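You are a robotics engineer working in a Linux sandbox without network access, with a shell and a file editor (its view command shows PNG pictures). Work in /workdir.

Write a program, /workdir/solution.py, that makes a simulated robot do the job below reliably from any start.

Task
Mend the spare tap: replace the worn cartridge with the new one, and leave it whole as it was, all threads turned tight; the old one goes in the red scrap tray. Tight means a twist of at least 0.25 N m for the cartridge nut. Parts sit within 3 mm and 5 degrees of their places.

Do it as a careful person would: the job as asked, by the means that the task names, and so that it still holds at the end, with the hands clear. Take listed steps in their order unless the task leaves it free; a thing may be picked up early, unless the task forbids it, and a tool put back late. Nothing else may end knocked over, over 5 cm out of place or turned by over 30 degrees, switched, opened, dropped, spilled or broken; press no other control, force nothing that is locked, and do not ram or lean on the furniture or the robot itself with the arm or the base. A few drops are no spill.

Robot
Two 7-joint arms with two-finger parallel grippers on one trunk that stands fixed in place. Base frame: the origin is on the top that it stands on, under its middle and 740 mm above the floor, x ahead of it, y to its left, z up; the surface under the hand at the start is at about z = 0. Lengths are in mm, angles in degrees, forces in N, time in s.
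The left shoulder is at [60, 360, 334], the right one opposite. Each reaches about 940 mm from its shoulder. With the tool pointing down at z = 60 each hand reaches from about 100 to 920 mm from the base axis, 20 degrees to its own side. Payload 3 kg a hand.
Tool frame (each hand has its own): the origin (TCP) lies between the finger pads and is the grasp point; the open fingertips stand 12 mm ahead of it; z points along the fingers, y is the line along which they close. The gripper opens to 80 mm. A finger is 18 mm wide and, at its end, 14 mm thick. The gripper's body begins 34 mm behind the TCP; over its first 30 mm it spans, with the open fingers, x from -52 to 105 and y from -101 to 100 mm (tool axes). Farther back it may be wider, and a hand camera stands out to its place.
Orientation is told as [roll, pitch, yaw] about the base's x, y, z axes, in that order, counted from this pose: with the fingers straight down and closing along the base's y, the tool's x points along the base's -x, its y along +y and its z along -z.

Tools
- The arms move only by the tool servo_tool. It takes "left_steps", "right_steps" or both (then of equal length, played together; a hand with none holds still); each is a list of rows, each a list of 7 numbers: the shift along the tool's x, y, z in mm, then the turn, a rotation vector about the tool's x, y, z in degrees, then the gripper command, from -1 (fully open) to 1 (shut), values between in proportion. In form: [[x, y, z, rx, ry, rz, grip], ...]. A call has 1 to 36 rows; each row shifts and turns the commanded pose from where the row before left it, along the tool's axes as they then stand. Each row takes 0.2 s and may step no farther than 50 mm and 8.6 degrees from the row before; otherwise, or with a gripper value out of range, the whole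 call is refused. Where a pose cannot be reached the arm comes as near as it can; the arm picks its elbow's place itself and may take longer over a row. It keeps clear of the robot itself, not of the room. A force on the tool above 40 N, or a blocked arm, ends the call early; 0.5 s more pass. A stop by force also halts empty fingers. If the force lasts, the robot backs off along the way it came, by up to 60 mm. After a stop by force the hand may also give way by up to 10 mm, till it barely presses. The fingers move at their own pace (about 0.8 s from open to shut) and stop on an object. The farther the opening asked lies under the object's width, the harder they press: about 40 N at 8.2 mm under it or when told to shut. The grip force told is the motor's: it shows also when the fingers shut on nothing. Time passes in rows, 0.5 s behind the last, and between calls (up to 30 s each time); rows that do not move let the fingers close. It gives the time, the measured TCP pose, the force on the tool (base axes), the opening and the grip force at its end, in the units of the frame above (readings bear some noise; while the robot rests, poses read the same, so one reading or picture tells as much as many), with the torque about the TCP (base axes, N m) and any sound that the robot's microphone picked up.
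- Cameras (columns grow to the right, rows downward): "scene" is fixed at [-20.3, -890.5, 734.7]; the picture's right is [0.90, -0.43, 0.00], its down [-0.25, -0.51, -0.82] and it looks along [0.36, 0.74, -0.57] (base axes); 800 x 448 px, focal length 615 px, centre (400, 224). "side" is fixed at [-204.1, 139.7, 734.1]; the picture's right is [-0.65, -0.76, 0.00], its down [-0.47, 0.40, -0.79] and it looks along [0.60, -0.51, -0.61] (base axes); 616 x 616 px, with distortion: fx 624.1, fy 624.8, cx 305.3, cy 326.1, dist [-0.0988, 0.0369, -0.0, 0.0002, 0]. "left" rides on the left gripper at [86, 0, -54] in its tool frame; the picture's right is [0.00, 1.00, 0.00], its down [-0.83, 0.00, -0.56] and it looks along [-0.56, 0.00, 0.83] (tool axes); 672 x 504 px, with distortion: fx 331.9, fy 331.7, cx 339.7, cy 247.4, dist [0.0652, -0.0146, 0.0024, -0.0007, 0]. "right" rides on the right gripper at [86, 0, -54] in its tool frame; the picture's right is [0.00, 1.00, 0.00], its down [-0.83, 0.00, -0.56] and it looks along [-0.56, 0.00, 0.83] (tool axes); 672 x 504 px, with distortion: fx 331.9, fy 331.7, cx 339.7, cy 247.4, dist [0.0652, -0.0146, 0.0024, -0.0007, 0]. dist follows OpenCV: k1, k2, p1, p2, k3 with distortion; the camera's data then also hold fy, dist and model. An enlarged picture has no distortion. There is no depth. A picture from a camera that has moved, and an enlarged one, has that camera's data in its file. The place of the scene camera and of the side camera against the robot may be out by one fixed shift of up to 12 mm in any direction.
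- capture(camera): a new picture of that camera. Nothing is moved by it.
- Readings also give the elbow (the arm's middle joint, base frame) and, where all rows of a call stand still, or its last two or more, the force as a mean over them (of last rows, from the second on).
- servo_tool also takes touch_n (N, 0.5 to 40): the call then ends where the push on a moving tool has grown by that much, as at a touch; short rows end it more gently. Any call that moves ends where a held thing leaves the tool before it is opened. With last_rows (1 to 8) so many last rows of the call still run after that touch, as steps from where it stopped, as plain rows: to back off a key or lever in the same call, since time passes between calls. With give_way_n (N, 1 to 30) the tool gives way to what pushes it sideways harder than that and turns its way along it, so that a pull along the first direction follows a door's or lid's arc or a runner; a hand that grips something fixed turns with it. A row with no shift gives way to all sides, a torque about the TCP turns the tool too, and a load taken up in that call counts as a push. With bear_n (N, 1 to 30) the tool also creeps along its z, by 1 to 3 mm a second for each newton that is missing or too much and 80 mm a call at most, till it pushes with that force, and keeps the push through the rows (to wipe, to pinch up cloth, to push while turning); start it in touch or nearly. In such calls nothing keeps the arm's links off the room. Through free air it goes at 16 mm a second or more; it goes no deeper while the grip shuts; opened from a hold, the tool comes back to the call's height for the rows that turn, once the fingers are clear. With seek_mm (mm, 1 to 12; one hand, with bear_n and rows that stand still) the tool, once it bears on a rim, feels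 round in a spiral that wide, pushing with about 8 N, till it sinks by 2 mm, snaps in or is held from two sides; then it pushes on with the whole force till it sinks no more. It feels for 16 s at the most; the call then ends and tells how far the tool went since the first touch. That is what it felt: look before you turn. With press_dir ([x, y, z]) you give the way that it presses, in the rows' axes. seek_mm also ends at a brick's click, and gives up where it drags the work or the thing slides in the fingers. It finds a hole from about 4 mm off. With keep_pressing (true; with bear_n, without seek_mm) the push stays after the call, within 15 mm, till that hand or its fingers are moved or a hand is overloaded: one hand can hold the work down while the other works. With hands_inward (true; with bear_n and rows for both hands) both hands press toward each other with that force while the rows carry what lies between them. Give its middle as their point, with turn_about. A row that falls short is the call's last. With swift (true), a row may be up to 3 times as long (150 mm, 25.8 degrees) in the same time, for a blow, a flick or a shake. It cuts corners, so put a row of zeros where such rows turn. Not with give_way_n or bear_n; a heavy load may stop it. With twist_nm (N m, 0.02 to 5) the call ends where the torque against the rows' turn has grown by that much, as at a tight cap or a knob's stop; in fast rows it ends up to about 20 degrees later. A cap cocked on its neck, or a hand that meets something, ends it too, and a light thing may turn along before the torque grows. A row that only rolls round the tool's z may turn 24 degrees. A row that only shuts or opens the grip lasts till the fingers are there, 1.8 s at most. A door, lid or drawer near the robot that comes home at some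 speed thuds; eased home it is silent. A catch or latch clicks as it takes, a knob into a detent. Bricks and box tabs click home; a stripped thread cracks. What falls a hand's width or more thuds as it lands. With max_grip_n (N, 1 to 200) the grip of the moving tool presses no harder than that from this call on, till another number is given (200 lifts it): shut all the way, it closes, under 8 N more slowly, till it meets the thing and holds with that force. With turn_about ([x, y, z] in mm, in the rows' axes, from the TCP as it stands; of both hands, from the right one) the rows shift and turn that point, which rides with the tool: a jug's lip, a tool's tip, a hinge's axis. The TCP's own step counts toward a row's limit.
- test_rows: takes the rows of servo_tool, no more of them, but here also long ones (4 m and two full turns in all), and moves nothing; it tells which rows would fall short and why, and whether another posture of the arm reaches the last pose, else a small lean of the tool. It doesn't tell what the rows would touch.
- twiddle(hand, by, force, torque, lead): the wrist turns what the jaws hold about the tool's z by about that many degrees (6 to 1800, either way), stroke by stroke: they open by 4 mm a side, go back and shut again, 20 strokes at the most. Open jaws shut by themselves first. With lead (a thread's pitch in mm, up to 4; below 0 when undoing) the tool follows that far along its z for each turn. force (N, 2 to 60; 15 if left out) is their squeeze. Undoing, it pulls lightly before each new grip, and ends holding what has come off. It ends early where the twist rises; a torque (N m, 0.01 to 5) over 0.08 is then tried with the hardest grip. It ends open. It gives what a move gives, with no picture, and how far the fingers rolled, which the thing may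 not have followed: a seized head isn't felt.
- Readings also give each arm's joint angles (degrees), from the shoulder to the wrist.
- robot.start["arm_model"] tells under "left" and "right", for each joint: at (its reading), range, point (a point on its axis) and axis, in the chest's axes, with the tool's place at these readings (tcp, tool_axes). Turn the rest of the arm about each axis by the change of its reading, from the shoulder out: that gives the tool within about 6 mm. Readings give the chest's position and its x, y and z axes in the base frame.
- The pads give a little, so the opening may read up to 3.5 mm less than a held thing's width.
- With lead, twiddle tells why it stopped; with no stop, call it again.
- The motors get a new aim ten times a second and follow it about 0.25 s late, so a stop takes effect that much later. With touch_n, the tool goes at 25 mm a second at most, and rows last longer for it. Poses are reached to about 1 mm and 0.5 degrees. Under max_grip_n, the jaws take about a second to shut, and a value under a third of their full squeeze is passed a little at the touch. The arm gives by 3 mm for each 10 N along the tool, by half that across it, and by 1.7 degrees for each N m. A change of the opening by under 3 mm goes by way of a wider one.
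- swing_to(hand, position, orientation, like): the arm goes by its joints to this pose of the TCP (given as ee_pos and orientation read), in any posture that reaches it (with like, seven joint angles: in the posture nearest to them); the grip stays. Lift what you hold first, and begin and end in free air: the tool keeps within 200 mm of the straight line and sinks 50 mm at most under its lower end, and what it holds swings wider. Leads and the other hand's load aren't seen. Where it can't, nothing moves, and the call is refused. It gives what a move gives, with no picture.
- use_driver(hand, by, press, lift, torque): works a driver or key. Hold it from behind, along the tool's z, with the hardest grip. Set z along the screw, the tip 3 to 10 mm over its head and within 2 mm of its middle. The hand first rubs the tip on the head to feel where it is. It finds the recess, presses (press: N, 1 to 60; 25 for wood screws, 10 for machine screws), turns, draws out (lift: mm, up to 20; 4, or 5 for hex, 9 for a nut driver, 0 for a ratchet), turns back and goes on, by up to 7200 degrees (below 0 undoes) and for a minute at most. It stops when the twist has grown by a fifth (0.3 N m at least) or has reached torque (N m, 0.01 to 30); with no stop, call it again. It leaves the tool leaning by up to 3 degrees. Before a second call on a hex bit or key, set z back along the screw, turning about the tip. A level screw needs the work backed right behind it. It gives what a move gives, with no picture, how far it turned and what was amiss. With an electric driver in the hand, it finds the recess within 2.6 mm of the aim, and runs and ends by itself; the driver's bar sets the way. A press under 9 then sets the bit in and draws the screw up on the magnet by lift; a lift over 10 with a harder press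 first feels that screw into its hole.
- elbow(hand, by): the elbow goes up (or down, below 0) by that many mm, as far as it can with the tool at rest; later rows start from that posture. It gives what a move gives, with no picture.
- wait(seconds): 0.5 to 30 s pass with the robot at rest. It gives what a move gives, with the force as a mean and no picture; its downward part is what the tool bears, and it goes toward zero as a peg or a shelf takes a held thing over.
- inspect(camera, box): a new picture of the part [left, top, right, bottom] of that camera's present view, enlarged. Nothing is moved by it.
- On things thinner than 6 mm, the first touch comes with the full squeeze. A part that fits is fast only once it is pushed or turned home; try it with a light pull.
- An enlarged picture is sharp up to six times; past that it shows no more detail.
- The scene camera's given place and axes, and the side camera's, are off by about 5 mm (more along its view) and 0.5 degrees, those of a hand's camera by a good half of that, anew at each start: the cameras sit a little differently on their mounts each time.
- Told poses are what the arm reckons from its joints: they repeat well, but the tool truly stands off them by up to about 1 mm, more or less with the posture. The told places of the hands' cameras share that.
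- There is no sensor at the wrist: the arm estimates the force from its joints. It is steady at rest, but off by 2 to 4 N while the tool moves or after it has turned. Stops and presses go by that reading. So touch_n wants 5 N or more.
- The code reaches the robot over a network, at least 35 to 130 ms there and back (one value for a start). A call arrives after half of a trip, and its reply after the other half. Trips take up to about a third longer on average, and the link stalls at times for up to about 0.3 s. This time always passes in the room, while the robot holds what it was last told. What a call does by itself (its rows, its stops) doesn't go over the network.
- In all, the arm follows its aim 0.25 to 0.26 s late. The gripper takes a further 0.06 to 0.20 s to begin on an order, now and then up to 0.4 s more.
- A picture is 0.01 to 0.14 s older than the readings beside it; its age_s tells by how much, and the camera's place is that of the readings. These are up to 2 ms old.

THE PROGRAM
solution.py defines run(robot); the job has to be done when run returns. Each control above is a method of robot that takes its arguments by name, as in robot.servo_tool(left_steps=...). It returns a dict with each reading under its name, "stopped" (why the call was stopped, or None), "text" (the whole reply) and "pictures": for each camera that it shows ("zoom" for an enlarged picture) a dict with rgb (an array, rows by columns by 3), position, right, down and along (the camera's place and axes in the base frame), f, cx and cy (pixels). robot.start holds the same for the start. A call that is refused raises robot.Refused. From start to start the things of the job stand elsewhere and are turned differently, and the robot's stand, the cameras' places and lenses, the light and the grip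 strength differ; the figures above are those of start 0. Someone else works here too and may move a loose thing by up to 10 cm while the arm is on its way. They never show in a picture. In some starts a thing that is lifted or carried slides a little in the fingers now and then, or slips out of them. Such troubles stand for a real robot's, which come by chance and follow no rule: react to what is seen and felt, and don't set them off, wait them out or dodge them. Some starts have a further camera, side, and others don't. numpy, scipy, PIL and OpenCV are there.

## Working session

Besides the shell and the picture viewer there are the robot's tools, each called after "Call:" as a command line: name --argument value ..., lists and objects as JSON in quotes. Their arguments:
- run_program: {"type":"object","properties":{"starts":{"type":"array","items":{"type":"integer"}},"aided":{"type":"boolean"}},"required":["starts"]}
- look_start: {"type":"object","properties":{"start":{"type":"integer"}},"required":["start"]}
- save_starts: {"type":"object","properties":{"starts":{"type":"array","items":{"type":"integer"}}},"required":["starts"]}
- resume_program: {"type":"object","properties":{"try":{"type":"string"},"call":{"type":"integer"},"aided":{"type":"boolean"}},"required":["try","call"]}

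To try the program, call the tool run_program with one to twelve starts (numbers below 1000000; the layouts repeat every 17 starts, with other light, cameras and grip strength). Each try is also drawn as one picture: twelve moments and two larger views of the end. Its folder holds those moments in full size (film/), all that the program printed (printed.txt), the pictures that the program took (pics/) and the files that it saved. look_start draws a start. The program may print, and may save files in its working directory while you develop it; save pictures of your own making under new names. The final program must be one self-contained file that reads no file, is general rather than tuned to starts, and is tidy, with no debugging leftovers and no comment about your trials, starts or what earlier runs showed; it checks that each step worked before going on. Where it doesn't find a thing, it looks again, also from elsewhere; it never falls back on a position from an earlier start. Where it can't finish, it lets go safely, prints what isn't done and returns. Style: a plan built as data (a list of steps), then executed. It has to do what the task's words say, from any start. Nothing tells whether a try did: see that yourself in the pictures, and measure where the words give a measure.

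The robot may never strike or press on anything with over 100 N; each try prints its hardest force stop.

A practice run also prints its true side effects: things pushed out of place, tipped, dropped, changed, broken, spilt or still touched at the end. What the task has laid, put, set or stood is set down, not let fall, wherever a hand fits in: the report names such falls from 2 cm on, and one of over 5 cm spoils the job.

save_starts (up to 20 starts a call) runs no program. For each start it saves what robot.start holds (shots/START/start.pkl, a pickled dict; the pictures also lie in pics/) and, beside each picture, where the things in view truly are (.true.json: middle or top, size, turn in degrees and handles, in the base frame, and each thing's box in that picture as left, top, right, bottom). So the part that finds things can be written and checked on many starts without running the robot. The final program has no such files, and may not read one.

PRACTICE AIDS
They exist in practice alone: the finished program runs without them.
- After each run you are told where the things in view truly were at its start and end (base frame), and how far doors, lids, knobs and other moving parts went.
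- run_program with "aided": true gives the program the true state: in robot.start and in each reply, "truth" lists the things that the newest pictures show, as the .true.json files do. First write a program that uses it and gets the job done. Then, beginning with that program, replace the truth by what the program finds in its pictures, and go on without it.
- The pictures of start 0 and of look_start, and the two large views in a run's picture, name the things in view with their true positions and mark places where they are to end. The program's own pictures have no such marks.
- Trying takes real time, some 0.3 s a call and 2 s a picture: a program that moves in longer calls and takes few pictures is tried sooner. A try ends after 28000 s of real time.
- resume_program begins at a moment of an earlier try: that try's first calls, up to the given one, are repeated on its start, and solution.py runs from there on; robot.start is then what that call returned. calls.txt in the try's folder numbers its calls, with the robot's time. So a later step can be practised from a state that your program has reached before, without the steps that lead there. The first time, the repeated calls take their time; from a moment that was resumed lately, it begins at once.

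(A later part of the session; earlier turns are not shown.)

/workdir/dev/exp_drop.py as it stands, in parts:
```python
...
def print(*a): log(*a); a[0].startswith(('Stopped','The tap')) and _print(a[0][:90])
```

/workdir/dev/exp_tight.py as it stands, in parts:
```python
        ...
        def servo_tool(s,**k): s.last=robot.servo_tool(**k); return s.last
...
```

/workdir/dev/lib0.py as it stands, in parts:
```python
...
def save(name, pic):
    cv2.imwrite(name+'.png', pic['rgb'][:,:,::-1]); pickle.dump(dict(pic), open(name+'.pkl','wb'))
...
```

Call:
run_program --starts '[131,132,133,134,135,148,149,150,151,152,5000,777777]'

```text
start 131: the program ran to its end; ended at 613 s after 369 calls; force stops 0; side effects: none; picture: runs/038_start131/film.png
truly, at the start (base frame, mm): new cartridge middle [236.0, -22.0, 33.0], turned 32.0 degrees; tap dome middle [285.0, -150.0, 84.0], turned -90.0 degrees; spare tap lever middle [313.0, -150.0, 121.0], turned -90.0 degrees; red scrap tray top [340.0, -9.0, 4.0], turned 93.0 degrees; pink baby bottle middle [440.0, -501.0, 53.0], turned -105.0 degrees; leaflet middle [548.0, -171.0, 133.0], turned -83.0 degrees; blue baby bottle middle [350.0, -501.0, 53.0], turned -80.0 degrees; yellow baby bottle middle [260.0, -501.0, 53.0], turned -70.0 degrees; scrap tray middle [340.0, -9.0, 13.0], turned -87.0 degrees; teal baby t-shirt middle [489.0, 198.0, 25.0], its own corners (two of the hem, then the upper outer ends) [[540.0, 258.0, 6.0], [534.0, 233.0, 5.0], [573.0, 180.0, 9.0], [473.0, 236.0, 10.0]], the middle of its top edge [441.0, 192.0, 9.0], 29% lying open; laundry tray middle [405.0, 195.0, 18.0], turned -90.0 degrees
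truly, at the end (base frame, mm): new cartridge middle [284.0, -150.0, 91.0], turned -90.0 degrees; tap dome middle [285.0, -150.0, 84.0], turned 33.0 degrees; spare tap lever middle [313.0, -150.0, 121.0], turned -91.0 degrees; worn cartridge middle [341.0, -6.0, 37.0], turned -93.0 degrees; red scrap tray top [340.0, -9.0, 4.0], turned 93.0 degrees; leaflet middle [548.0, -171.0, 133.0], turned -83.0 degrees; scrap tray middle [340.0, -9.0, 13.0], turned -87.0 degrees; orange baby t-shirt middle [314.0, 209.0, 23.0], its own corners (two of the hem, then the upper outer ends) [[318.0, 194.0, 9.0], [325.0, 212.0, 5.0], [257.0, 269.0, 5.0], [395.0, 214.0, 5.0]], the middle of its top edge [303.0, 109.0, 6.0], 29% lying open; laundry tray middle [405.0, 195.0, 18.0], turned -90.0 degrees; teal baby t-shirt middle [489.0, 198.0, 25.0], its own corners (two of the hem, then the upper outer ends) [[540.0, 258.0, 6.0], [534.0, 233.0, 5.0], [573.0, 180.0, 9.0], [473.0, 236.0, 10.0]], the middle of its top edge [441.0, 192.0, 9.0], 29% lying open
turn the right arm out of the way
find the tap
measure where the tap stands
find the scrap tray and the new cartridge
find room to turn the nut
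pull the lever off
pull the dome off
unscrew the cartridge nut
put the worn cartridge in the scrap tray
  worn cartridge: it slipped out
put the new cartridge in
screw the cartridge nut tight
press the dome on
  dome: it is not where it was expected
press the lever on
lift the hand clear and look the bench over
The tap is mended.

start 132: the program ran to its end; ended at 915 s after 755 calls; force stops 0; side effects: none; picture: runs/038_start132/film.png
truly, at the start (base frame, mm): new cartridge middle [131.0, -156.0, 33.0], turned -28.0 degrees; tap dome middle [185.0, -250.0, 84.0], turned -90.0 degrees; spare tap lever middle [213.0, -250.0, 121.0], turned -90.0 degrees; red scrap tray top [244.0, -107.0, 4.0], turned 75.0 degrees; leaflet middle [454.0, -254.0, 133.0], turned -88.0 degrees; pink baby bottle middle [340.0, -601.0, 53.0], turned -105.0 degrees; teal baby t-shirt middle [389.0, 98.0, 25.0], its own corners (two of the hem, then the upper outer ends) [[440.0, 158.0, 6.0], [434.0, 133.0, 5.0], [473.0, 80.0, 9.0], [373.0, 136.0, 10.0]], the middle of its top edge [341.0, 92.0, 9.0], 29% lying open; blue baby bottle middle [250.0, -601.0, 53.0], turned -80.0 degrees; laundry tray middle [305.0, 95.0, 18.0], turned -90.0 degrees; scrap tray middle [244.0, -107.0, 13.0], turned -105.0 degrees
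truly, at the end (base frame, mm): new cartridge middle [184.0, -251.0, 91.0], turned -91.0 degrees; tap dome middle [185.0, -250.0, 84.0], turned 62.0 degrees; spare tap lever middle [213.0, -250.0, 121.0], turned -90.0 degrees; worn cartridge middle [242.0, -106.0, 37.0], turned -91.0 degrees; red scrap tray top [244.0, -107.0, 4.0], turned 75.0 degrees; leaflet middle [454.0, -254.0, 133.0], turned -88.0 degrees; scrap tray middle [244.0, -107.0, 13.0], turned -105.0 degrees; orange baby t-shirt middle [215.0, 108.0, 23.0], its own corners (two of the hem, then the upper outer ends) [[218.0, 94.0, 9.0], [225.0, 112.0, 5.0], [157.0, 169.0, 5.0], [295.0, 114.0, 5.0]], the middle of its top edge [203.0, 9.0, 6.0], 29% lying open; laundry tray middle [305.0, 95.0, 18.0], turned -90.0 degrees; teal baby t-shirt middle [389.0, 98.0, 25.0], its own corners (two of the hem, then the upper outer ends) [[440.0, 158.0, 6.0], [434.0, 133.0, 5.0], [473.0, 80.0, 9.0], [373.0, 136.0, 10.0]], the middle of its top edge [341.0, 92.0, 9.0], 29% lying open
turn the right arm out of the way
find the tap
measure where the tap stands
find the scrap tray and the new cartridge
find room to turn the nut
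pull the lever off
pull the dome off
  dome: stopped in row 9 (left hand): the held thing left the tool; the commanded pose is now the measured one
unscrew the cartridge nut
put the worn cartridge in the scrap tray
put the new cartridge in
screw the cartridge nut tight
press the dome on
  dome: stopped in row 9 (left hand): the held thing left the tool; the commanded pose is now the measured one
press the lever on
lift the hand clear and look the bench over
The tap is mended.

start 133: the program ran to its end; ended at 557 s after 350 calls; force stops 0; side effects: none; picture: runs/038_start133/film.png
truly, at the start (base frame, mm): new cartridge middle [228.0, -294.0, 33.0], turned -90.0 degrees; tap dome middle [285.0, -200.0, 84.0], turned -90.0 degrees; spare tap lever middle [313.0, -200.0, 121.0], turned -90.0 degrees; red scrap tray top [389.0, -123.0, 4.0], turned 98.0 degrees; blue baby bottle middle [350.0, -551.0, 53.0], turned -80.0 degrees; pink baby bottle middle [440.0, -551.0, 53.0], turned -105.0 degrees; leaflet middle [615.0, -230.0, 133.0], turned -88.0 degrees; yellow baby bottle middle [260.0, -551.0, 53.0], turned -70.0 degrees; teal baby t-shirt middle [489.0, 148.0, 25.0], its own corners (two of the hem, then the upper outer ends) [[540.0, 208.0, 6.0], [534.0, 183.0, 5.0], [573.0, 130.0, 9.0], [473.0, 186.0, 10.0]], the middle of its top edge [441.0, 142.0, 9.0], 29% lying open; scrap tray middle [389.0, -123.0, 13.0], turned -82.0 degrees; laundry tray middle [405.0, 145.0, 18.0], turned -90.0 degrees
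truly, at the end (base frame, mm): new cartridge middle [284.0, -200.0, 91.0], turned -89.0 degrees; tap dome middle [285.0, -200.0, 84.0], turned 171.0 degrees; spare tap lever middle [313.0, -200.0, 121.0], turned -90.0 degrees; worn cartridge middle [390.0, -124.0, 37.0], turned -90.0 degrees; red scrap tray top [389.0, -123.0, 4.0], turned 98.0 degrees; leaflet middle [615.0, -230.0, 133.0], turned -88.0 degrees; scrap tray middle [389.0, -123.0, 13.0], turned -82.0 degrees
turn the right arm out of the way
find the tap
measure where the tap stands
find the scrap tray and the new cartridge
find room to turn the nut
pull the lever off
pull the dome off
unscrew the cartridge nut
put the worn cartridge in the scrap tray
put the new cartridge in
  new cartridge: it is not where it was expected
screw the cartridge nut tight
press the dome on
press the lever on
lift the hand clear and look the bench over
The tap is mended.

start 134: the program ran to its end; ended at 678 s after 390 calls; force stops 0; side effects: none; picture: runs/038_start134/film.png
truly, at the start (base frame, mm): new cartridge middle [87.0, -161.0, 33.0], turned -161.0 degrees; tap dome middle [235.0, -250.0, 84.0], turned -90.0 degrees; spare tap lever middle [263.0, -250.0, 121.0], turned -90.0 degrees; red scrap tray top [298.0, -115.0, 4.0], turned -108.0 degrees; leaflet middle [549.0, -270.0, 133.0], turned -89.0 degrees; teal baby t-shirt middle [439.0, 98.0, 25.0], its own corners (two of the hem, then the upper outer ends) [[490.0, 158.0, 6.0], [484.0, 133.0, 5.0], [523.0, 80.0, 9.0], [423.0, 136.0, 10.0]], the middle of its top edge [391.0, 92.0, 9.0], 29% lying open; blue baby bottle middle [300.0, -601.0, 53.0], turned -80.0 degrees; pink baby bottle middle [390.0, -601.0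, 53.0], turned -105.0 degrees; yellow baby bottle middle [210.0, -601.0, 53.0], turned -70.0 degrees; laundry tray middle [355.0, 95.0, 18.0], turned -90.0 degrees; scrap tray middle [298.0, -115.0, 13.0], turned 72.0 degrees
truly, at the end (base frame, mm): tap dome middle [235.0, -250.0, 84.0], turned 137.0 degrees; spare tap lever middle [263.0, -250.0, 121.0], turned -91.0 degrees; worn cartridge middle [299.0, -116.0, 37.0], turned -90.0 degrees; red scrap tray top [298.0, -115.0, 4.0], turned -108.0 degrees; scrap tray middle [298.0, -115.0, 13.0], turned 72.0 degrees; leaflet middle [549.0, -270.0, 133.0], turned -89.0 degrees; teal baby t-shirt middle [439.0, 98.0, 25.0], its own corners (two of the hem, then the upper outer ends) [[490.0, 158.0, 6.0], [484.0, 133.0, 5.0], [523.0, 80.0, 9.0], [423.0, 136.0, 10.0]], the middle of its top edge [391.0, 92.0, 9.0], 29% lying open; laundry tray middle [355.0, 95.0, 18.0], turned -90.0 degrees; orange baby t-shirt middle [265.0, 109.0, 23.0], its own corners (two of the hem, then the upper outer ends) [[268.0, 94.0, 9.0], [275.0, 112.0, 5.0], [207.0, 169.0, 5.0], [345.0, 114.0, 5.0]], the middle of its top edge [253.0, 9.0, 6.0], 29% lying open
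turn the right arm out of the way
find the tap
measure where the tap stands
find the scrap tray and the new cartridge
find room to turn the nut
pull the lever off
pull the dome off
unscrew the cartridge nut
put the worn cartridge in the scrap tray
put the new cartridge in
  new cartridge: stopped in row 8 (left hand): the held thing left the tool; the commanded pose is now the measured one
screw the cartridge nut tight
  cartridge nut: the fingers did not shut on it
press the dome on
press the lever on
lift the hand clear and look the bench over
The tap is mended.

start 135: the program ran to its end; ended at 776 s after 518 calls; force stops 0; side effects: none; picture: runs/038_start135/film.png
truly, at the start (base frame, mm): new cartridge middle [86.0, -229.0, 33.0], turned 58.0 degrees; tap dome middle [185.0, -250.0, 84.0], turned -90.0 degrees; spare tap lever middle [213.0, -250.0, 121.0], turned -90.0 degrees; red scrap tray top [284.0, -107.0, 4.0], turned 99.0 degrees; pink baby bottle middle [340.0, -601.0, 53.0], turned -105.0 degrees; leaflet middle [504.0, -265.0, 133.0], turned -90.0 degrees; blue baby bottle middle [250.0, -601.0, 53.0], turned -80.0 degrees; yellow baby bottle middle [160.0, -601.0, 53.0], turned -70.0 degrees; teal baby t-shirt middle [389.0, 98.0, 25.0], its own corners (two of the hem, then the upper outer ends) [[440.0, 158.0, 6.0], [434.0, 133.0, 5.0], [473.0, 80.0, 9.0], [373.0, 136.0, 10.0]], the middle of its top edge [341.0, 92.0, 9.0], 29% lying open
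truly, at the end (base frame, mm): tap dome middle [185.0, -250.0, 84.0], turned 101.0 degrees; spare tap lever middle [213.0, -250.0, 121.0], turned -90.0 degrees; worn cartridge middle [285.0, -106.0, 37.0], turned -93.0 degrees; red scrap tray top [284.0, -107.0, 4.0], turned 99.0 degrees; leaflet middle [504.0, -265.0, 133.0], turned -90.0 degrees; scrap tray middle [284.0, -107.0, 13.0], turned -81.0 degrees; teal baby t-shirt middle [389.0, 98.0, 25.0], its own corners (two of the hem, then the upper outer ends) [[440.0, 158.0, 6.0], [434.0, 133.0, 5.0], [473.0, 80.0, 9.0], [373.0, 136.0, 10.0]], the middle of its top edge [341.0, 92.0, 9.0], 29% lying open; laundry tray middle [305.0, 95.0, 18.0], turned -90.0 degrees; orange baby t-shirt middle [215.0, 108.0, 23.0], its own corners (two of the hem, then the upper outer ends) [[218.0, 94.0, 9.0], [225.0, 112.0, 5.0], [157.0, 169.0, 5.0], [295.0, 114.0, 5.0]], the middle of its top edge [203.0, 9.0, 6.0], 29% lying open
turn the right arm out of the way
find the tap
measure where the tap stands
find the scrap tray and the new cartridge
find room to turn the nut
pull the lever off
pull the dome off
unscrew the cartridge nut
put the worn cartridge in the scrap tray
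put the new cartridge in
screw the cartridge nut tight
press the dome on
press the lever on
lift the hand clear and look the bench over
The tap is mended.

start 148: the program ran to its end; ended at 491 s after 305 calls; force stops 0; side effects: none; picture: runs/038_start148/film.png
truly, at the start (base frame, mm): new cartridge middle [236.0, -22.0, 33.0], turned 32.0 degrees; tap dome middle [285.0, -150.0, 84.0], turned -90.0 degrees; spare tap lever middle [313.0, -150.0, 121.0], turned -90.0 degrees; red scrap tray top [340.0, -9.0, 4.0], turned 93.0 degrees; teal baby t-shirt middle [489.0, 198.0, 25.0], its own corners (two of the hem, then the upper outer ends) [[540.0, 258.0, 6.0], [534.0, 233.0, 5.0], [573.0, 180.0, 9.0], [473.0, 236.0, 10.0]], the middle of its top edge [441.0, 192.0, 9.0], 29% lying open; leaflet middle [548.0, -171.0, 133.0], turned -83.0 degrees; laundry tray middle [405.0, 195.0, 18.0], turned -90.0 degrees; pink baby bottle middle [440.0, -501.0, 53.0], turned -105.0 degrees; scrap tray middle [340.0, -9.0, 13.0], turned -87.0 degrees; blue baby bottle middle [350.0, -501.0, 53.0], turned -80.0 degrees; orange baby t-shirt middle [314.0, 209.0, 23.0], its own corners (two of the hem, then the upper outer ends) [[318.0, 194.0, 9.0], [325.0, 212.0, 5.0], [257.0, 269.0, 5.0], [395.0, 214.0, 5.0]], the middle of its top edge [303.0, 109.0, 6.0], 29% lying open; yellow baby bottle middle [260.0, -501.0, 53.0], turned -70.0 degrees
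truly, at the end (base frame, mm): new cartridge middle [284.0, -150.0, 91.0], turned -90.0 degrees; tap dome middle [285.0, -150.0, 84.0], turned 178.0 degrees; spare tap lever middle [313.0, -150.0, 121.0], turned -90.0 degrees; worn cartridge middle [341.0, -8.0, 37.0], turned -90.0 degrees; red scrap tray top [340.0, -9.0, 4.0], turned 93.0 degrees; leaflet middle [548.0, -171.0, 133.0], turned -83.0 degrees; scrap tray middle [340.0, -9.0, 13.0], turned -87.0 degrees; orange baby t-shirt middle [314.0, 209.0, 23.0], its own corners (two of the hem, then the upper outer ends) [[318.0, 194.0, 9.0], [325.0, 212.0, 5.0], [257.0, 269.0, 5.0], [395.0, 214.0, 5.0]], the middle of its top edge [303.0, 109.0, 6.0], 29% lying open; laundry tray middle [405.0, 195.0, 18.0], turned -90.0 degrees; teal baby t-shirt middle [489.0, 198.0, 25.0], its own corners (two of the hem, then the upper outer ends) [[540.0, 258.0, 6.0], [534.0, 233.0, 5.0], [573.0, 180.0, 9.0], [473.0, 236.0, 10.0]], the middle of its top edge [441.0, 192.0, 9.0], 29% lying open
turn the right arm out of the way
find the tap
measure where the tap stands
find the scrap tray and the new cartridge
find room to turn the nut
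pull the lever off
pull the dome off
unscrew the cartridge nut
put the worn cartridge in the scrap tray
put the new cartridge in
screw the cartridge nut tight
press the dome on
press the lever on
lift the hand clear and look the bench over
The tap is mended.

start 149: the program ran to its end; ended at 766 s after 488 calls; force stops 0; side effects: none; picture: runs/038_start149/film.png
truly, at the start (base frame, mm): new cartridge middle [131.0, -156.0, 33.0], turned -28.0 degrees; tap dome middle [185.0, -250.0, 84.0], turned -90.0 degrees; spare tap lever middle [213.0, -250.0, 121.0], turned -90.0 degrees; red scrap tray top [244.0, -107.0, 4.0], turned 75.0 degrees; teal baby t-shirt middle [389.0, 98.0, 25.0], its own corners (two of the hem, then the upper outer ends) [[440.0, 158.0, 6.0], [434.0, 133.0, 5.0], [473.0, 80.0, 9.0], [373.0, 136.0, 10.0]], the middle of its top edge [341.0, 92.0, 9.0], 29% lying open; leaflet middle [454.0, -254.0, 133.0], turned -88.0 degrees; pink baby bottle middle [340.0, -601.0, 53.0], turned -105.0 degrees; laundry tray middle [305.0, 95.0, 18.0], turned -90.0 degrees; blue baby bottle middle [250.0, -601.0, 53.0], turned -80.0 degrees; scrap tray middle [244.0, -107.0, 13.0], turned -105.0 degrees; yellow baby bottle middle [160.0, -601.0, 53.0], turned -70.0 degrees; orange baby t-shirt middle [215.0, 108.0, 23.0], its own corners (two of the hem, then the upper outer ends) [[218.0, 94.0, 9.0], [225.0, 112.0, 5.0], [157.0, 169.0, 5.0], [295.0, 114.0, 5.0]], the middle of its top edge [203.0, 9.0, 6.0], 29% lying open
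truly, at the end (base frame, mm): new cartridge middle [184.0, -250.0, 91.0], turned -90.0 degrees; tap dome middle [185.0, -250.0, 84.0], turned -78.0 degrees; spare tap lever middle [213.0, -251.0, 121.0], turned -91.0 degrees; worn cartridge middle [244.0, -107.0, 37.0], turned -90.0 degrees; red scrap tray top [244.0, -107.0, 4.0], turned 75.0 degrees; leaflet middle [454.0, -254.0, 133.0], turned -88.0 degrees; scrap tray middle [244.0, -107.0, 13.0], turned -105.0 degrees; orange baby t-shirt middle [215.0, 108.0, 23.0], its own corners (two of the hem, then the upper outer ends) [[218.0, 94.0, 9.0], [225.0, 112.0, 5.0], [157.0, 169.0, 5.0], [295.0, 114.0, 5.0]], the middle of its top edge [203.0, 9.0, 6.0], 29% lying open; laundry tray middle [305.0, 95.0, 18.0], turned -90.0 degrees; teal baby t-shirt middle [389.0, 98.0, 25.0], its own corners (two of the hem, then the upper outer ends) [[440.0, 158.0, 6.0], [434.0, 133.0, 5.0], [473.0, 80.0, 9.0], [373.0, 136.0, 10.0]], the middle of its top edge [341.0, 92.0, 9.0], 29% lying open
turn the right arm out of the way
find the tap
measure where the tap stands
find the scrap tray and the new cartridge
find room to turn the nut
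pull the lever off
pull the dome off
unscrew the cartridge nut
put the worn cartridge in the scrap tray
put the new cartridge in
screw the cartridge nut tight
press the dome on
press the lever on
  lever: stopped in row 4 (left hand): the held thing left the tool; the commanded pose is now the measured one
lift the hand clear and look the bench over
The tap is mended.

start 150: the program ran to its end; ended at 501 s after 307 calls; force stops 0; side effects: none; picture: runs/038_start150/film.png
truly, at the start (base frame, mm): new cartridge middle [228.0, -294.0, 33.0], turned -90.0 degrees; tap dome middle [285.0, -200.0, 84.0], turned -90.0 degrees; spare tap lever middle [313.0, -200.0, 121.0], turned -90.0 degrees; red scrap tray top [389.0, -123.0, 4.0], turned 98.0 degrees; blue baby bottle middle [350.0, -551.0, 53.0], turned -80.0 degrees; pink baby bottle middle [440.0, -551.0, 53.0], turned -105.0 degrees; yellow baby bottle middle [260.0, -551.0, 53.0], turned -70.0 degrees; leaflet middle [615.0, -230.0, 133.0], turned -88.0 degrees; bottle nipple middle [285.0, -651.0, 19.0], turned -90.0 degrees; bottle nipple middle [285.0, -726.0, 19.0], turned -90.0 degrees; scrap tray middle [389.0, -123.0, 13.0], turned -82.0 degrees; bottle holder middle [400.0, -786.0, 18.0], turned -90.0 degrees; leaflet middle [624.0, -786.0, 133.0], turned -90.0 degrees
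truly, at the end (base frame, mm): new cartridge middle [284.0, -200.0, 91.0], turned -90.0 degrees; tap dome middle [285.0, -200.0, 84.0], turned 171.0 degrees; spare tap lever middle [313.0, -200.0, 121.0], turned -90.0 degrees; worn cartridge middle [389.0, -123.0, 37.0], turned -90.0 degrees; red scrap tray top [389.0, -123.0, 4.0], turned 98.0 degrees; leaflet middle [615.0, -230.0, 133.0], turned -88.0 degrees; scrap tray middle [389.0, -123.0, 13.0], turned -82.0 degrees
turn the right arm out of the way
find the tap
measure where the tap stands
find the scrap tray and the new cartridge
find room to turn the nut
pull the lever off
pull the dome off
unscrew the cartridge nut
put the worn cartridge in the scrap tray
put the new cartridge in
screw the cartridge nut tight
press the dome on
press the lever on
lift the hand clear and look the bench over
The tap is mended.

start 151: the program ran to its end; ended at 578 s after 341 calls; force stops 0; side effects: none; picture: runs/038_start151/film.png
truly, at the start (base frame, mm): new cartridge middle [87.0, -161.0, 33.0], turned -161.0 degrees; tap dome middle [235.0, -250.0, 84.0], turned -90.0 degrees; spare tap lever middle [263.0, -250.0, 121.0], turned -90.0 degrees; red scrap tray top [298.0, -115.0, 4.0], turned -108.0 degrees; leaflet middle [549.0, -270.0, 133.0], turned -89.0 degrees; pink baby bottle middle [390.0, -601.0, 53.0], turned -105.0 degrees; blue baby bottle middle [300.0, -601.0, 53.0], turned -80.0 degrees; teal baby t-shirt middle [439.0, 98.0, 25.0], its own corners (two of the hem, then the upper outer ends) [[490.0, 158.0, 6.0], [484.0, 133.0, 5.0], [523.0, 80.0, 9.0], [423.0, 136.0, 10.0]], the middle of its top edge [391.0, 92.0, 9.0], 29% lying open; yellow baby bottle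 middle [210.0, -601.0, 53.0], turned -70.0 degrees; scrap tray middle [298.0, -115.0, 13.0], turned 72.0 degrees; laundry tray middle [355.0, 95.0, 18.0], turned -90.0 degrees
truly, at the end (base frame, mm): new cartridge middle [233.0, -250.0, 91.0], turned -90.0 degrees; tap dome middle [235.0, -250.0, 84.0], turned 137.0 degrees; spare tap lever middle [263.0, -250.0, 121.0], turned -89.0 degrees; worn cartridge middle [297.0, -115.0, 37.0], turned -90.0 degrees; red scrap tray top [298.0, -115.0, 4.0], turned -108.0 degrees; scrap tray middle [298.0, -115.0, 13.0], turned 72.0 degrees; leaflet middle [549.0, -270.0, 133.0], turned -89.0 degrees; teal baby t-shirt middle [439.0, 98.0, 25.0], its own corners (two of the hem, then the upper outer ends) [[490.0, 158.0, 6.0], [484.0, 133.0, 5.0], [523.0, 80.0, 9.0], [423.0, 136.0, 10.0]], the middle of its top edge [391.0, 92.0, 9.0], 29% lying open; laundry tray middle [355.0, 95.0, 18.0], turned -90.0 degrees; orange baby t-shirt middle [265.0, 109.0, 23.0], its own corners (two of the hem, then the upper outer ends) [[268.0, 94.0, 9.0], [275.0, 112.0, 5.0], [207.0, 169.0, 5.0], [345.0, 114.0, 5.0]], the middle of its top edge [253.0, 9.0, 6.0], 29% lying open
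turn the right arm out of the way
find the tap
measure where the tap stands
find the scrap tray and the new cartridge
find room to turn the nut
pull the lever off
pull the dome off
unscrew the cartridge nut
put the worn cartridge in the scrap tray
put the new cartridge in
screw the cartridge nut tight
press the dome on
press the lever on
  lever: it is not where it was expected
lift the hand clear and look the bench over
The tap is mended.

start 152: the program ran to its end; ended at 936 s after 603 calls; force stops 0; side effects: none; picture: runs/038_start152/film.png
truly, at the start (base frame, mm): new cartridge middle [86.0, -229.0, 33.0], turned 58.0 degrees; tap dome middle [185.0, -250.0, 84.0], turned -90.0 degrees; spare tap lever middle [213.0, -250.0, 121.0], turned -90.0 degrees; red scrap tray top [284.0, -107.0, 4.0], turned 99.0 degrees; leaflet middle [504.0, -265.0, 133.0], turned -90.0 degrees; teal baby t-shirt middle [389.0, 98.0, 25.0], its own corners (two of the hem, then the upper outer ends) [[440.0, 158.0, 6.0], [434.0, 133.0, 5.0], [473.0, 80.0, 9.0], [373.0, 136.0, 10.0]], the middle of its top edge [341.0, 92.0, 9.0], 29% lying open; pink baby bottle middle [340.0, -601.0, 53.0], turned -105.0 degrees; blue baby bottle middle [250.0, -601.0, 53.0], turned -80.0 degrees; scrap tray middle [284.0, -107.0, 13.0], turned -81.0 degrees; laundry tray middle [305.0, 95.0, 18.0], turned -90.0 degrees
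truly, at the end (base frame, mm): new cartridge middle [184.0, -250.0, 91.0], turned -90.0 degrees; tap dome middle [185.0, -250.0, 84.0], turned -69.0 degrees; spare tap lever middle [213.0, -250.0, 121.0], turned -91.0 degrees; worn cartridge middle [285.0, -106.0, 37.0], turned -90.0 degrees; red scrap tray top [285.0, -107.0, 4.0], turned 99.0 degrees; leaflet middle [504.0, -265.0, 133.0], turned -90.0 degrees; scrap tray middle [285.0, -107.0, 13.0], turned -81.0 degrees; teal baby t-shirt middle [389.0, 98.0, 25.0], its own corners (two of the hem, then the upper outer ends) [[440.0, 158.0, 6.0], [434.0, 133.0, 5.0], [473.0, 80.0, 9.0], [373.0, 136.0, 10.0]], the middle of its top edge [341.0, 92.0, 9.0], 29% lying open; laundry tray middle [305.0, 95.0, 18.0], turned -90.0 degrees; orange baby t-shirt middle [215.0, 108.0, 23.0], its own corners (two of the hem, then the upper outer ends) [[218.0, 94.0, 9.0], [225.0, 112.0, 5.0], [157.0, 169.0, 5.0], [295.0, 114.0, 5.0]], the middle of its top edge [203.0, 9.0, 6.0], 29% lying open
turn the right arm out of the way
find the tap
measure where the tap stands
find the scrap tray and the new cartridge
find room to turn the nut
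pull the lever off
pull the dome off
unscrew the cartridge nut
put the worn cartridge in the scrap tray
put the new cartridge in
screw the cartridge nut tight
  cartridge nut: stopped in row 9 (left hand): the held thing left the tool; the commanded pose is now the measured one
press the dome on
  dome: stopped in row 7 (left hand): the held thing left the tool; the commanded pose is now the measured one
press the lever on
lift the hand clear and look the bench over
The tap is mended.

start 5000: the program ran to its end; ended at 534 s after 316 calls; force stops 0; side effects: none; picture: runs/038_start5000/film.png
truly, at the start (base frame, mm): new cartridge middle [390.0, -227.0, 33.0], turned 108.0 degrees; tap dome middle [285.0, -200.0, 84.0], turned -90.0 degrees; spare tap lever middle [313.0, -200.0, 121.0], turned -90.0 degrees; red scrap tray top [418.0, -59.0, 4.0], turned 108.0 degrees; pink baby bottle middle [440.0, -551.0, 53.0], turned -105.0 degrees; blue baby bottle middle [350.0, -551.0, 53.0], turned -80.0 degrees; yellow baby bottle middle [260.0, -551.0, 53.0], turned -70.0 degrees; teal baby t-shirt middle [489.0, 148.0, 25.0], its own corners (two of the hem, then the upper outer ends) [[540.0, 208.0, 6.0], [534.0, 183.0, 5.0], [573.0, 130.0, 9.0], [473.0, 186.0, 10.0]], the middle of its top edge [441.0, 142.0, 9.0], 29% lying open; leaflet middle [611.0, -219.0, 133.0], turned -93.0 degrees; scrap tray middle [418.0, -59.0, 13.0], turned -72.0 degrees; laundry tray middle [405.0, 145.0, 18.0], turned -90.0 degrees; orange baby t-shirt middle [315.0, 159.0, 23.0], its own corners (two of the hem, then the upper outer ends) [[318.0, 144.0, 9.0], [325.0, 162.0, 5.0], [257.0, 219.0, 5.0], [395.0, 164.0, 5.0]], the middle of its top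 edge [303.0, 59.0, 6.0], 29% lying open; pink bottle collar middle [190.0, -636.0, 10.0], turned -90.0 degrees
truly, at the end (base frame, mm): new cartridge middle [284.0, -200.0, 91.0], turned -90.0 degrees; tap dome middle [285.0, -200.0, 84.0], turned 170.0 degrees; spare tap lever middle [313.0, -200.0, 121.0], turned -90.0 degrees; worn cartridge middle [420.0, -59.0, 37.0], turned -90.0 degrees; red scrap tray top [418.0, -59.0, 4.0], turned 108.0 degrees; leaflet middle [611.0, -219.0, 133.0], turned -93.0 degrees; scrap tray middle [418.0, -59.0, 13.0], turned -72.0 degrees; teal baby t-shirt middle [489.0, 148.0, 25.0], its own corners (two of the hem, then the upper outer ends) [[540.0, 208.0, 6.0], [534.0, 183.0, 5.0], [573.0, 130.0, 9.0], [473.0, 186.0, 10.0]], the middle of its top edge [441.0, 142.0, 9.0], 29% lying open; laundry tray middle [405.0, 145.0, 18.0], turned -90.0 degrees; orange baby t-shirt middle [315.0, 159.0, 23.0], its own corners (two of the hem, then the upper outer ends) [[318.0, 144.0, 9.0], [325.0, 162.0, 5.0], [257.0, 219.0, 5.0], [395.0, 164.0, 5.0]], the middle of its top edge [303.0, 59.0, 6.0], 29% lying open
turn the right arm out of the way
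find the tap
measure where the tap stands
find the scrap tray and the new cartridge
find room to turn the nut
pull the lever off
pull the dome off
unscrew the cartridge nut
put the worn cartridge in the scrap tray
put the new cartridge in
screw the cartridge nut tight
press the dome on
press the lever on
lift the hand clear and look the bench over
The tap is mended.

start 777777: the program ran to its end; ended at 517 s after 311 calls; force stops 0; side effects: none; picture: runs/038_start777777/film.png
truly, at the start (base frame, mm): new cartridge middle [186.0, -153.0, 33.0], turned -166.0 degrees; tap dome middle [285.0, -300.0, 84.0], turned -90.0 degrees; spare tap lever middle [313.0, -300.0, 121.0], turned -90.0 degrees; red scrap tray top [350.0, -161.0, 4.0], turned 117.0 degrees; leaflet middle [599.0, -323.0, 133.0], turned -96.0 degrees; teal baby t-shirt middle [489.0, 48.0, 25.0], its own corners (two of the hem, then the upper outer ends) [[540.0, 108.0, 6.0], [534.0, 83.0, 5.0], [573.0, 30.0, 9.0], [473.0, 86.0, 10.0]], the middle of its top edge [441.0, 42.0, 9.0], 29% lying open; blue baby bottle middle [350.0, -651.0, 53.0], turned -80.0 degrees; pink baby bottle middle [440.0, -651.0, 53.0], turned -105.0 degrees; yellow baby bottle middle [260.0, -651.0, 53.0], turned -70.0 degrees; scrap tray middle [350.0, -161.0, 13.0], turned -63.0 degrees; laundry tray middle [405.0, 45.0, 18.0], turned -90.0 degrees; orange baby t-shirt middle [315.0, 59.0, 23.0], its own corners (two of the hem, then the upper outer ends) [[318.0, 44.0, 9.0], [325.0, 62.0, 5.0], [257.0, 119.0, 5.0], [395.0, 64.0, 5.0]], the middle of its top edge [303.0, -41.0, 6.0], 29% lying open
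truly, at the end (base frame, mm): new cartridge middle [284.0, -300.0, 91.0], turned -90.0 degrees; tap dome middle [285.0, -300.0, 84.0], turned 150.0 degrees; spare tap lever middle [313.0, -300.0, 121.0], turned -89.0 degrees; worn cartridge middle [349.0, -162.0, 37.0], turned -90.0 degrees; red scrap tray top [350.0, -161.0, 4.0], turned 117.0 degrees; scrap tray middle [350.0, -161.0, 13.0], turned -63.0 degrees; leaflet middle [599.0, -323.0, 133.0], turned -96.0 degrees; teal baby t-shirt middle [489.0, 48.0, 25.0], its own corners (two of the hem, then the upper outer ends) [[540.0, 108.0, 6.0], [534.0, 83.0, 5.0], [573.0, 30.0, 9.0], [473.0, 86.0, 10.0]], the middle of its top edge [441.0, 42.0, 9.0], 29% lying open; laundry tray middle [405.0, 45.0, 18.0], turned -90.0 degrees; orange baby t-shirt middle [315.0, 59.0, 23.0], its own corners (two of the hem, then the upper outer ends) [[318.0, 44.0, 9.0], [325.0, 62.0, 5.0], [257.0, 119.0, 5.0], [395.0, 64.0, 5.0]], the middle of its top edge [303.0, -41.0, 6.0], 29% lying open
turn the right arm out of the way
find the tap
measure where the tap stands
find the scrap tray and the new cartridge
find room to turn the nut
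pull the lever off
pull the dome off
unscrew the cartridge nut
put the worn cartridge in the scrap tray
put the new cartridge in
screw the cartridge nut tight
press the dome on
press the lever on
lift the hand clear and look the bench over
The tap is mended.
```

```bash
cd /workdir && for s in 134 135; do ls runs/038_start$s/pics | grep -v json | tail -22 | tr '\n' ' '; echo; done
python3 - <<'E'
import glob
from PIL import Image, ImageDraw
for s in (134,135):
    fs=sorted(f for f in glob.glob(f'/workdir/runs/038_start{s}/pics/*') if not f.endswith('.json'))[-20:]
    W,H=320,240
    im=Image.new('RGB',(W*5,H*4))
    for i,f in enumerate(fs):
        p=Image.open(f).convert('RGB').resize((W,H))
        ImageDraw.Draw(p).text((4,4),f.split('/')[-1],fill=(255,255,0))
        im.paste(p,((i%5)*W,(i//5)*H))
    im.save(f'/workdir/dev/check_{s}.png')
E
```

```text
289_zoom.png 292_zoom.png 295_zoom.png 300_zoom.png 303_zoom.png 306_zoom.png 309_zoom.png 312_zoom.png 315_zoom.png 319_zoom.png 322_zoom.png 332_zoom.png 383_zoom.png 386_zoom.png 389_zoom.png 398_zoom.png 409_zoom.png 412_zoom.png 415_zoom.png 423_zoom.png 434_zoom.png 437_zoom.png 
338_zoom.png 347_zoom.png 353_zoom.png 357_zoom.png 360_zoom.png 363_zoom.png 367_zoom.png 375_zoom.png 384_zoom.png 387_zoom.png 390_zoom.png 398_zoom.png 514_zoom.png 517_zoom.png 520_zoom.png 528_zoom.png 539_zoom.png 542_zoom.png 545_zoom.png 553_zoom.png 564_zoom.png 567_zoom.png 
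```

View /workdir/dev/check_134.png

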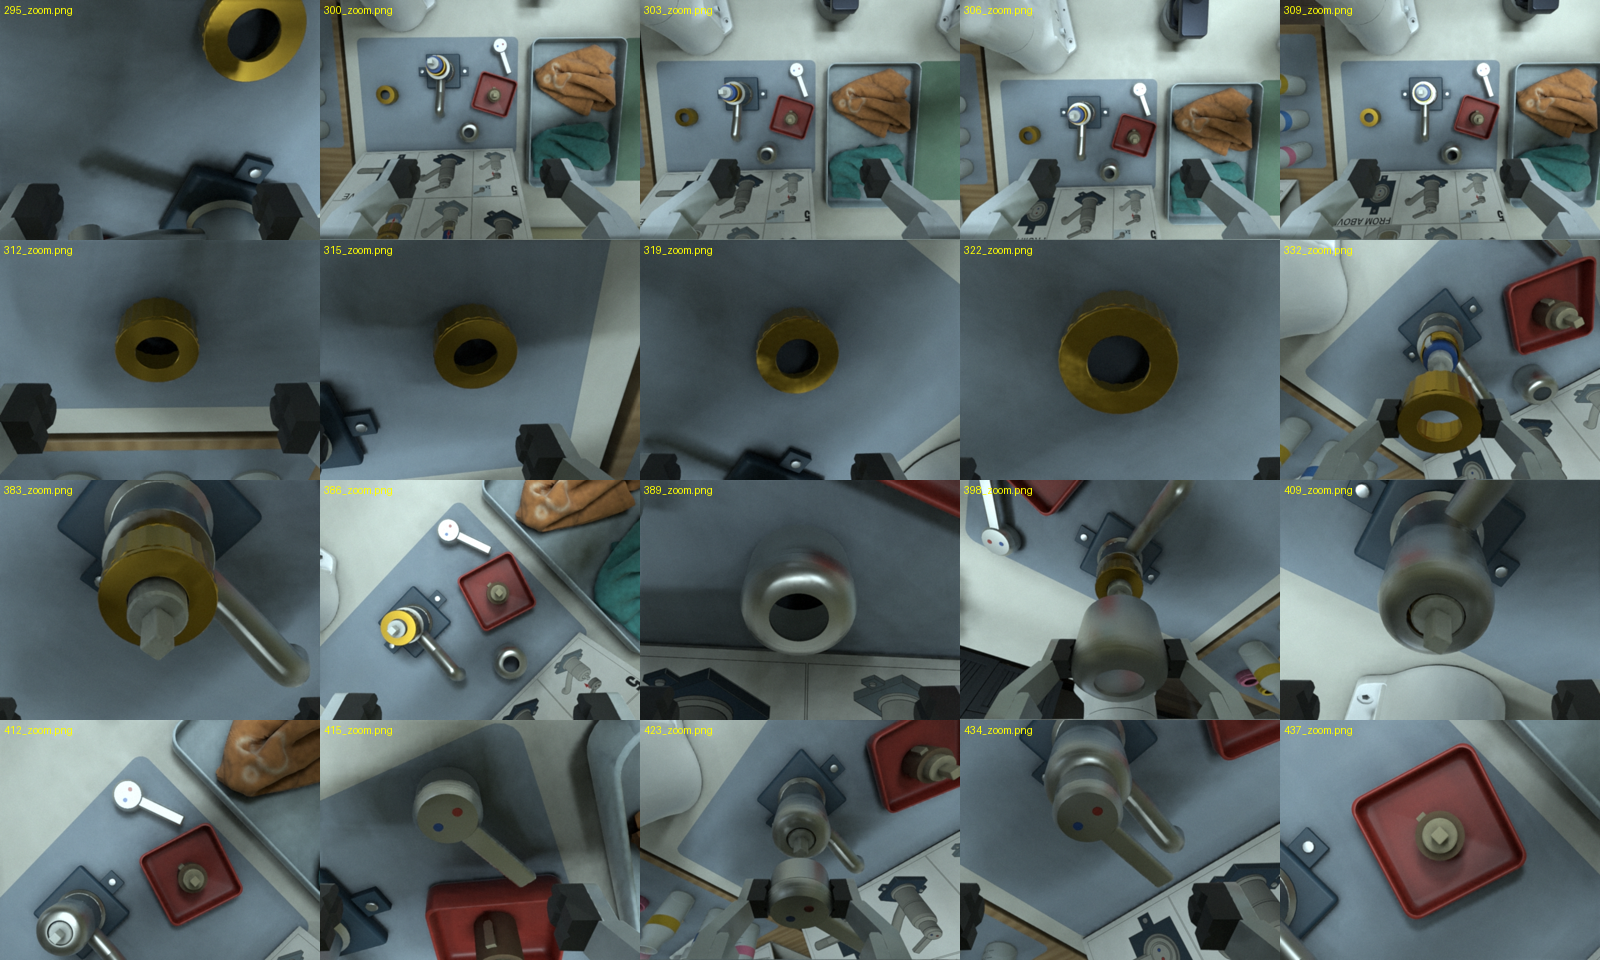

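View /workdir/dev/check_135.png

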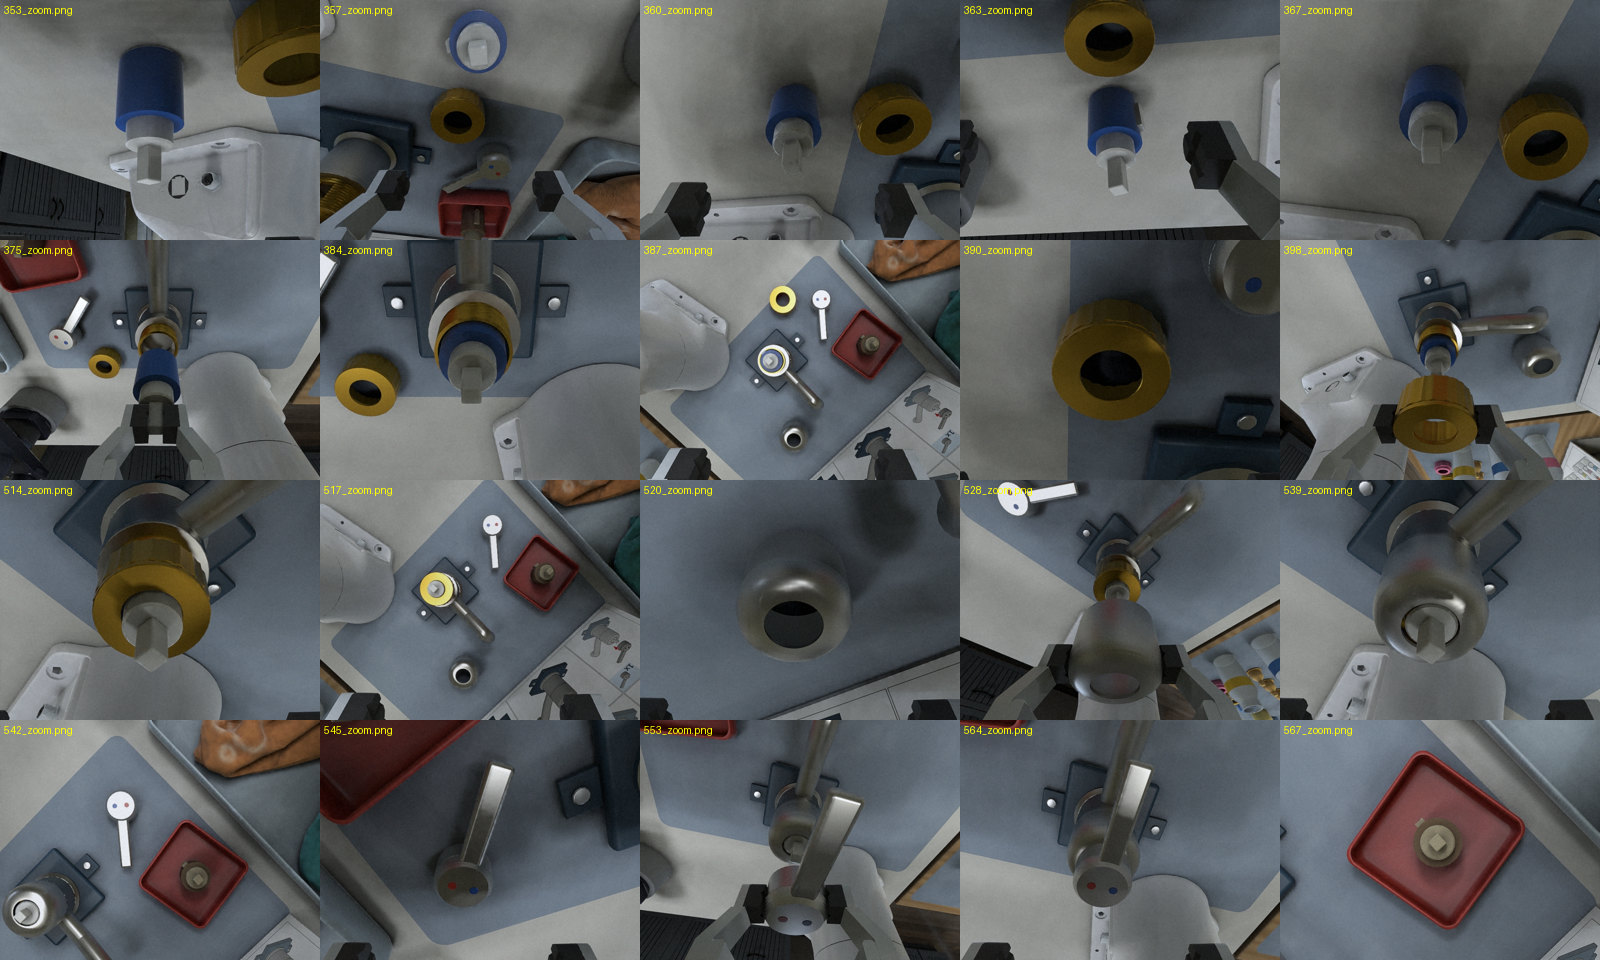

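```bash
cd /workdir && cmp solution.py solution_final_037.py && python3 - <<'E'
import glob,re
for d in sorted(glob.glob('/workdir/runs/03[78]_start*')):
    calls=[l.split() for l in open(d+'/calls.txt') if l.strip()]
    runs=[];n=0
    for c in calls:
        if c[3]=='servo_tool': n+=1
        else:
            if n>30: runs.append((int(c[0]),c[3],n))
            n=0
    print(d.split('/')[-1],runs)
E
cat > solution.py <<'E'
def run(robot):
    s = robot.start
    print("start", s["left_ee_pos"], s["left_orientation"], s["left_width"], s["left_ft_torque"])
    r = robot.servo_tool(left_steps=[[0,0,0,0,0,0,1]])
    r = robot.wait(seconds=0.5)
    print("shut", r["left_width"], r["left_orientation"][2], r["left_ft_torque"][2])
    out = []
    for step in [0.4]*10 + [1]*8 + [3]*8:
        r = robot.servo_tool(left_steps=[[0,0,0,0,0,-step,1],[0,0,0,0,0,0,1],[0,0,0,0,0,0,1]])
        out.append((round(r["left_orientation"][2]-s["left_orientation"][2],1), r["left_ft_torque"][2]))
    print(out)
E
```

```text
037_start119 [(205, 'test_rows', 90), (438, 'inspect', 88)]
037_start120 [(171, 'test_rows', 34), (284, 'inspect', 47)]
037_start121 [(143, 'test_rows', 34), (264, 'inspect', 54)]
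037_start122 [(138, 'test_rows', 34), (253, 'inspect', 50)]
037_start123 [(138, 'test_rows', 34), (253, 'inspect', 50)]
037_start124 [(163, 'test_rows', 34), (286, 'inspect', 51)]
037_start125 [(141, 'test_rows', 34), (356, 'inspect', 51)]
037_start126 [(138, 'test_rows', 34), (255, 'inspect', 50)]
037_start127 [(172, 'test_rows', 34), (296, 'inspect', 50)]
037_start128 [(138, 'test_rows', 34), (279, 'inspect', 51)]
037_start129 [(138, 'test_rows', 34), (314, 'inspect', 42)]
037_start130 [(139, 'test_rows', 34), (286, 'inspect', 52)]
038_start131 [(138, 'test_rows', 34), (279, 'inspect', 50)]
038_start132 [(248, 'test_rows', 111), (425, 'inspect', 108)]
038_start133 [(142, 'test_rows', 34), (299, 'inspect', 50)]
038_start134 [(137, 'test_rows', 34), (338, 'inspect', 46)]
038_start135 [(226, 'test_rows', 111), (467, 'inspect', 108)]
038_start148 [(138, 'test_rows', 34), (255, 'inspect', 50)]
038_start149 [(225, 'test_rows', 111), (410, 'inspect', 114)]
038_start150 [(142, 'test_rows', 34), (258, 'inspect', 50)]
038_start151 [(137, 'test_rows', 34), (254, 'inspect', 42)]
038_start152 [(226, 'test_rows', 111), (526, 'inspect', 115)]
038_start5000 [(143, 'test_rows', 34), (264, 'inspect', 52)]
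038_start777777 [(142, 'test_rows', 34), (255, 'inspect', 45)]
```

Call:
resume_program --try "038_start151" --call 251

```text
start 151: the program ran to its end; ended at 468 s after 28 calls; force stops 0; side effects: tp nut is still touched; picture: runs/039_start151/film.png
truly, at the start (base frame, mm): new cartridge middle [87.0, -161.0, 33.0], turned -161.0 degrees; tap dome middle [235.0, -250.0, 84.0], turned -90.0 degrees; spare tap lever middle [263.0, -250.0, 121.0], turned -90.0 degrees; red scrap tray top [298.0, -115.0, 4.0], turned -108.0 degrees; leaflet middle [549.0, -270.0, 133.0], turned -89.0 degrees; pink baby bottle middle [390.0, -601.0, 53.0], turned -105.0 degrees; blue baby bottle middle [300.0, -601.0, 53.0], turned -80.0 degrees; teal baby t-shirt middle [439.0, 98.0, 25.0], its own corners (two of the hem, then the upper outer ends) [[490.0, 158.0, 6.0], [484.0, 133.0, 5.0], [523.0, 80.0, 9.0], [423.0, 136.0, 10.0]], the middle of its top edge [391.0, 92.0, 9.0], 29% lying open; yellow baby bottle middle [210.0, -601.0, 53.0], turned -70.0 degrees; scrap tray middle [298.0, -115.0, 13.0], turned 72.0 degrees; laundry tray middle [355.0, 95.0, 18.0], turned -90.0 degrees
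truly, at the end (base frame, mm): new cartridge middle [233.0, -250.0, 91.0], turned -90.0 degrees; cartridge nut middle [235.0, -250.0, 86.0], turned -85.0 degrees; tap dome middle [396.0, -180.0, 22.0], turned -70.0 degrees; spare tap lever middle [202.0, -90.0, 13.0], turned -70.0 degrees; worn cartridge middle [297.0, -115.0, 37.0], turned -90.0 degrees; red scrap tray top [298.0, -115.0, 4.0], turned -108.0 degrees; scrap tray middle [298.0, -115.0, 13.0], turned 72.0 degrees; leaflet middle [549.0, -270.0, 133.0], turned -89.0 degrees; yellow baby bottle middle [210.0, -601.0, 53.0], turned -70.0 degrees; blue baby bottle middle [300.0, -601.0, 53.0], turned -80.0 degrees; orange baby t-shirt middle [265.0, 109.0, 23.0], its own corners (two of the hem, then the upper outer ends) [[268.0, 94.0, 9.0], [275.0, 112.0, 5.0], [207.0, 169.0, 5.0], [345.0, 114.0, 5.0]], the middle of its top edge [253.0, 9.0, 6.0], 29% lying open; laundry tray middle [355.0, 95.0, 18.0], turned -90.0 degrees; pink baby bottle middle [390.0, -601.0, 53.0], turned -105.0 degrees; teal baby t-shirt middle [439.0, 98.0, 25.0], its own corners (two of the hem, then the upper outer ends) [[490.0, 158.0, 6.0], [484.0, 133.0, 5.0], [523.0, 80.0, 9.0], [423.0, 136.0, 10.0]], the middle of its top edge [391.0, 92.0, 9.0], 29% lying open
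start [236.7, -249.2, 91.9] [0.0, 0.3, 172.2] 64.7 [0.22, 0.1, 0.02]
shut 48.7 172.1 -0.02
[(0.0, -0.05), (0.2, -0.09), (0.6, -0.34), (0.9, -0.31), (1.3, -0.39), (1.8, -0.36), (2.0, -0.22), (2.4, -0.38), (2.9, -0.46), (3.3, -0.45), (4.4, -0.28), (5.4, -0.35), (6.6, -0.31), (7.2, -0.27), (-351.5, -0.17), (-350.5, -0.18), (-349.7, -0.28), (-348.4, -0.18), (-345.1, -0.08), (-342.7, -0.47), (-339.8, -0.28), (-336.5, -0.27), (-333.3, 0.14), (-330.1, 0.1), (-327.4, 0.04), (-324.2, -0.05)]
```

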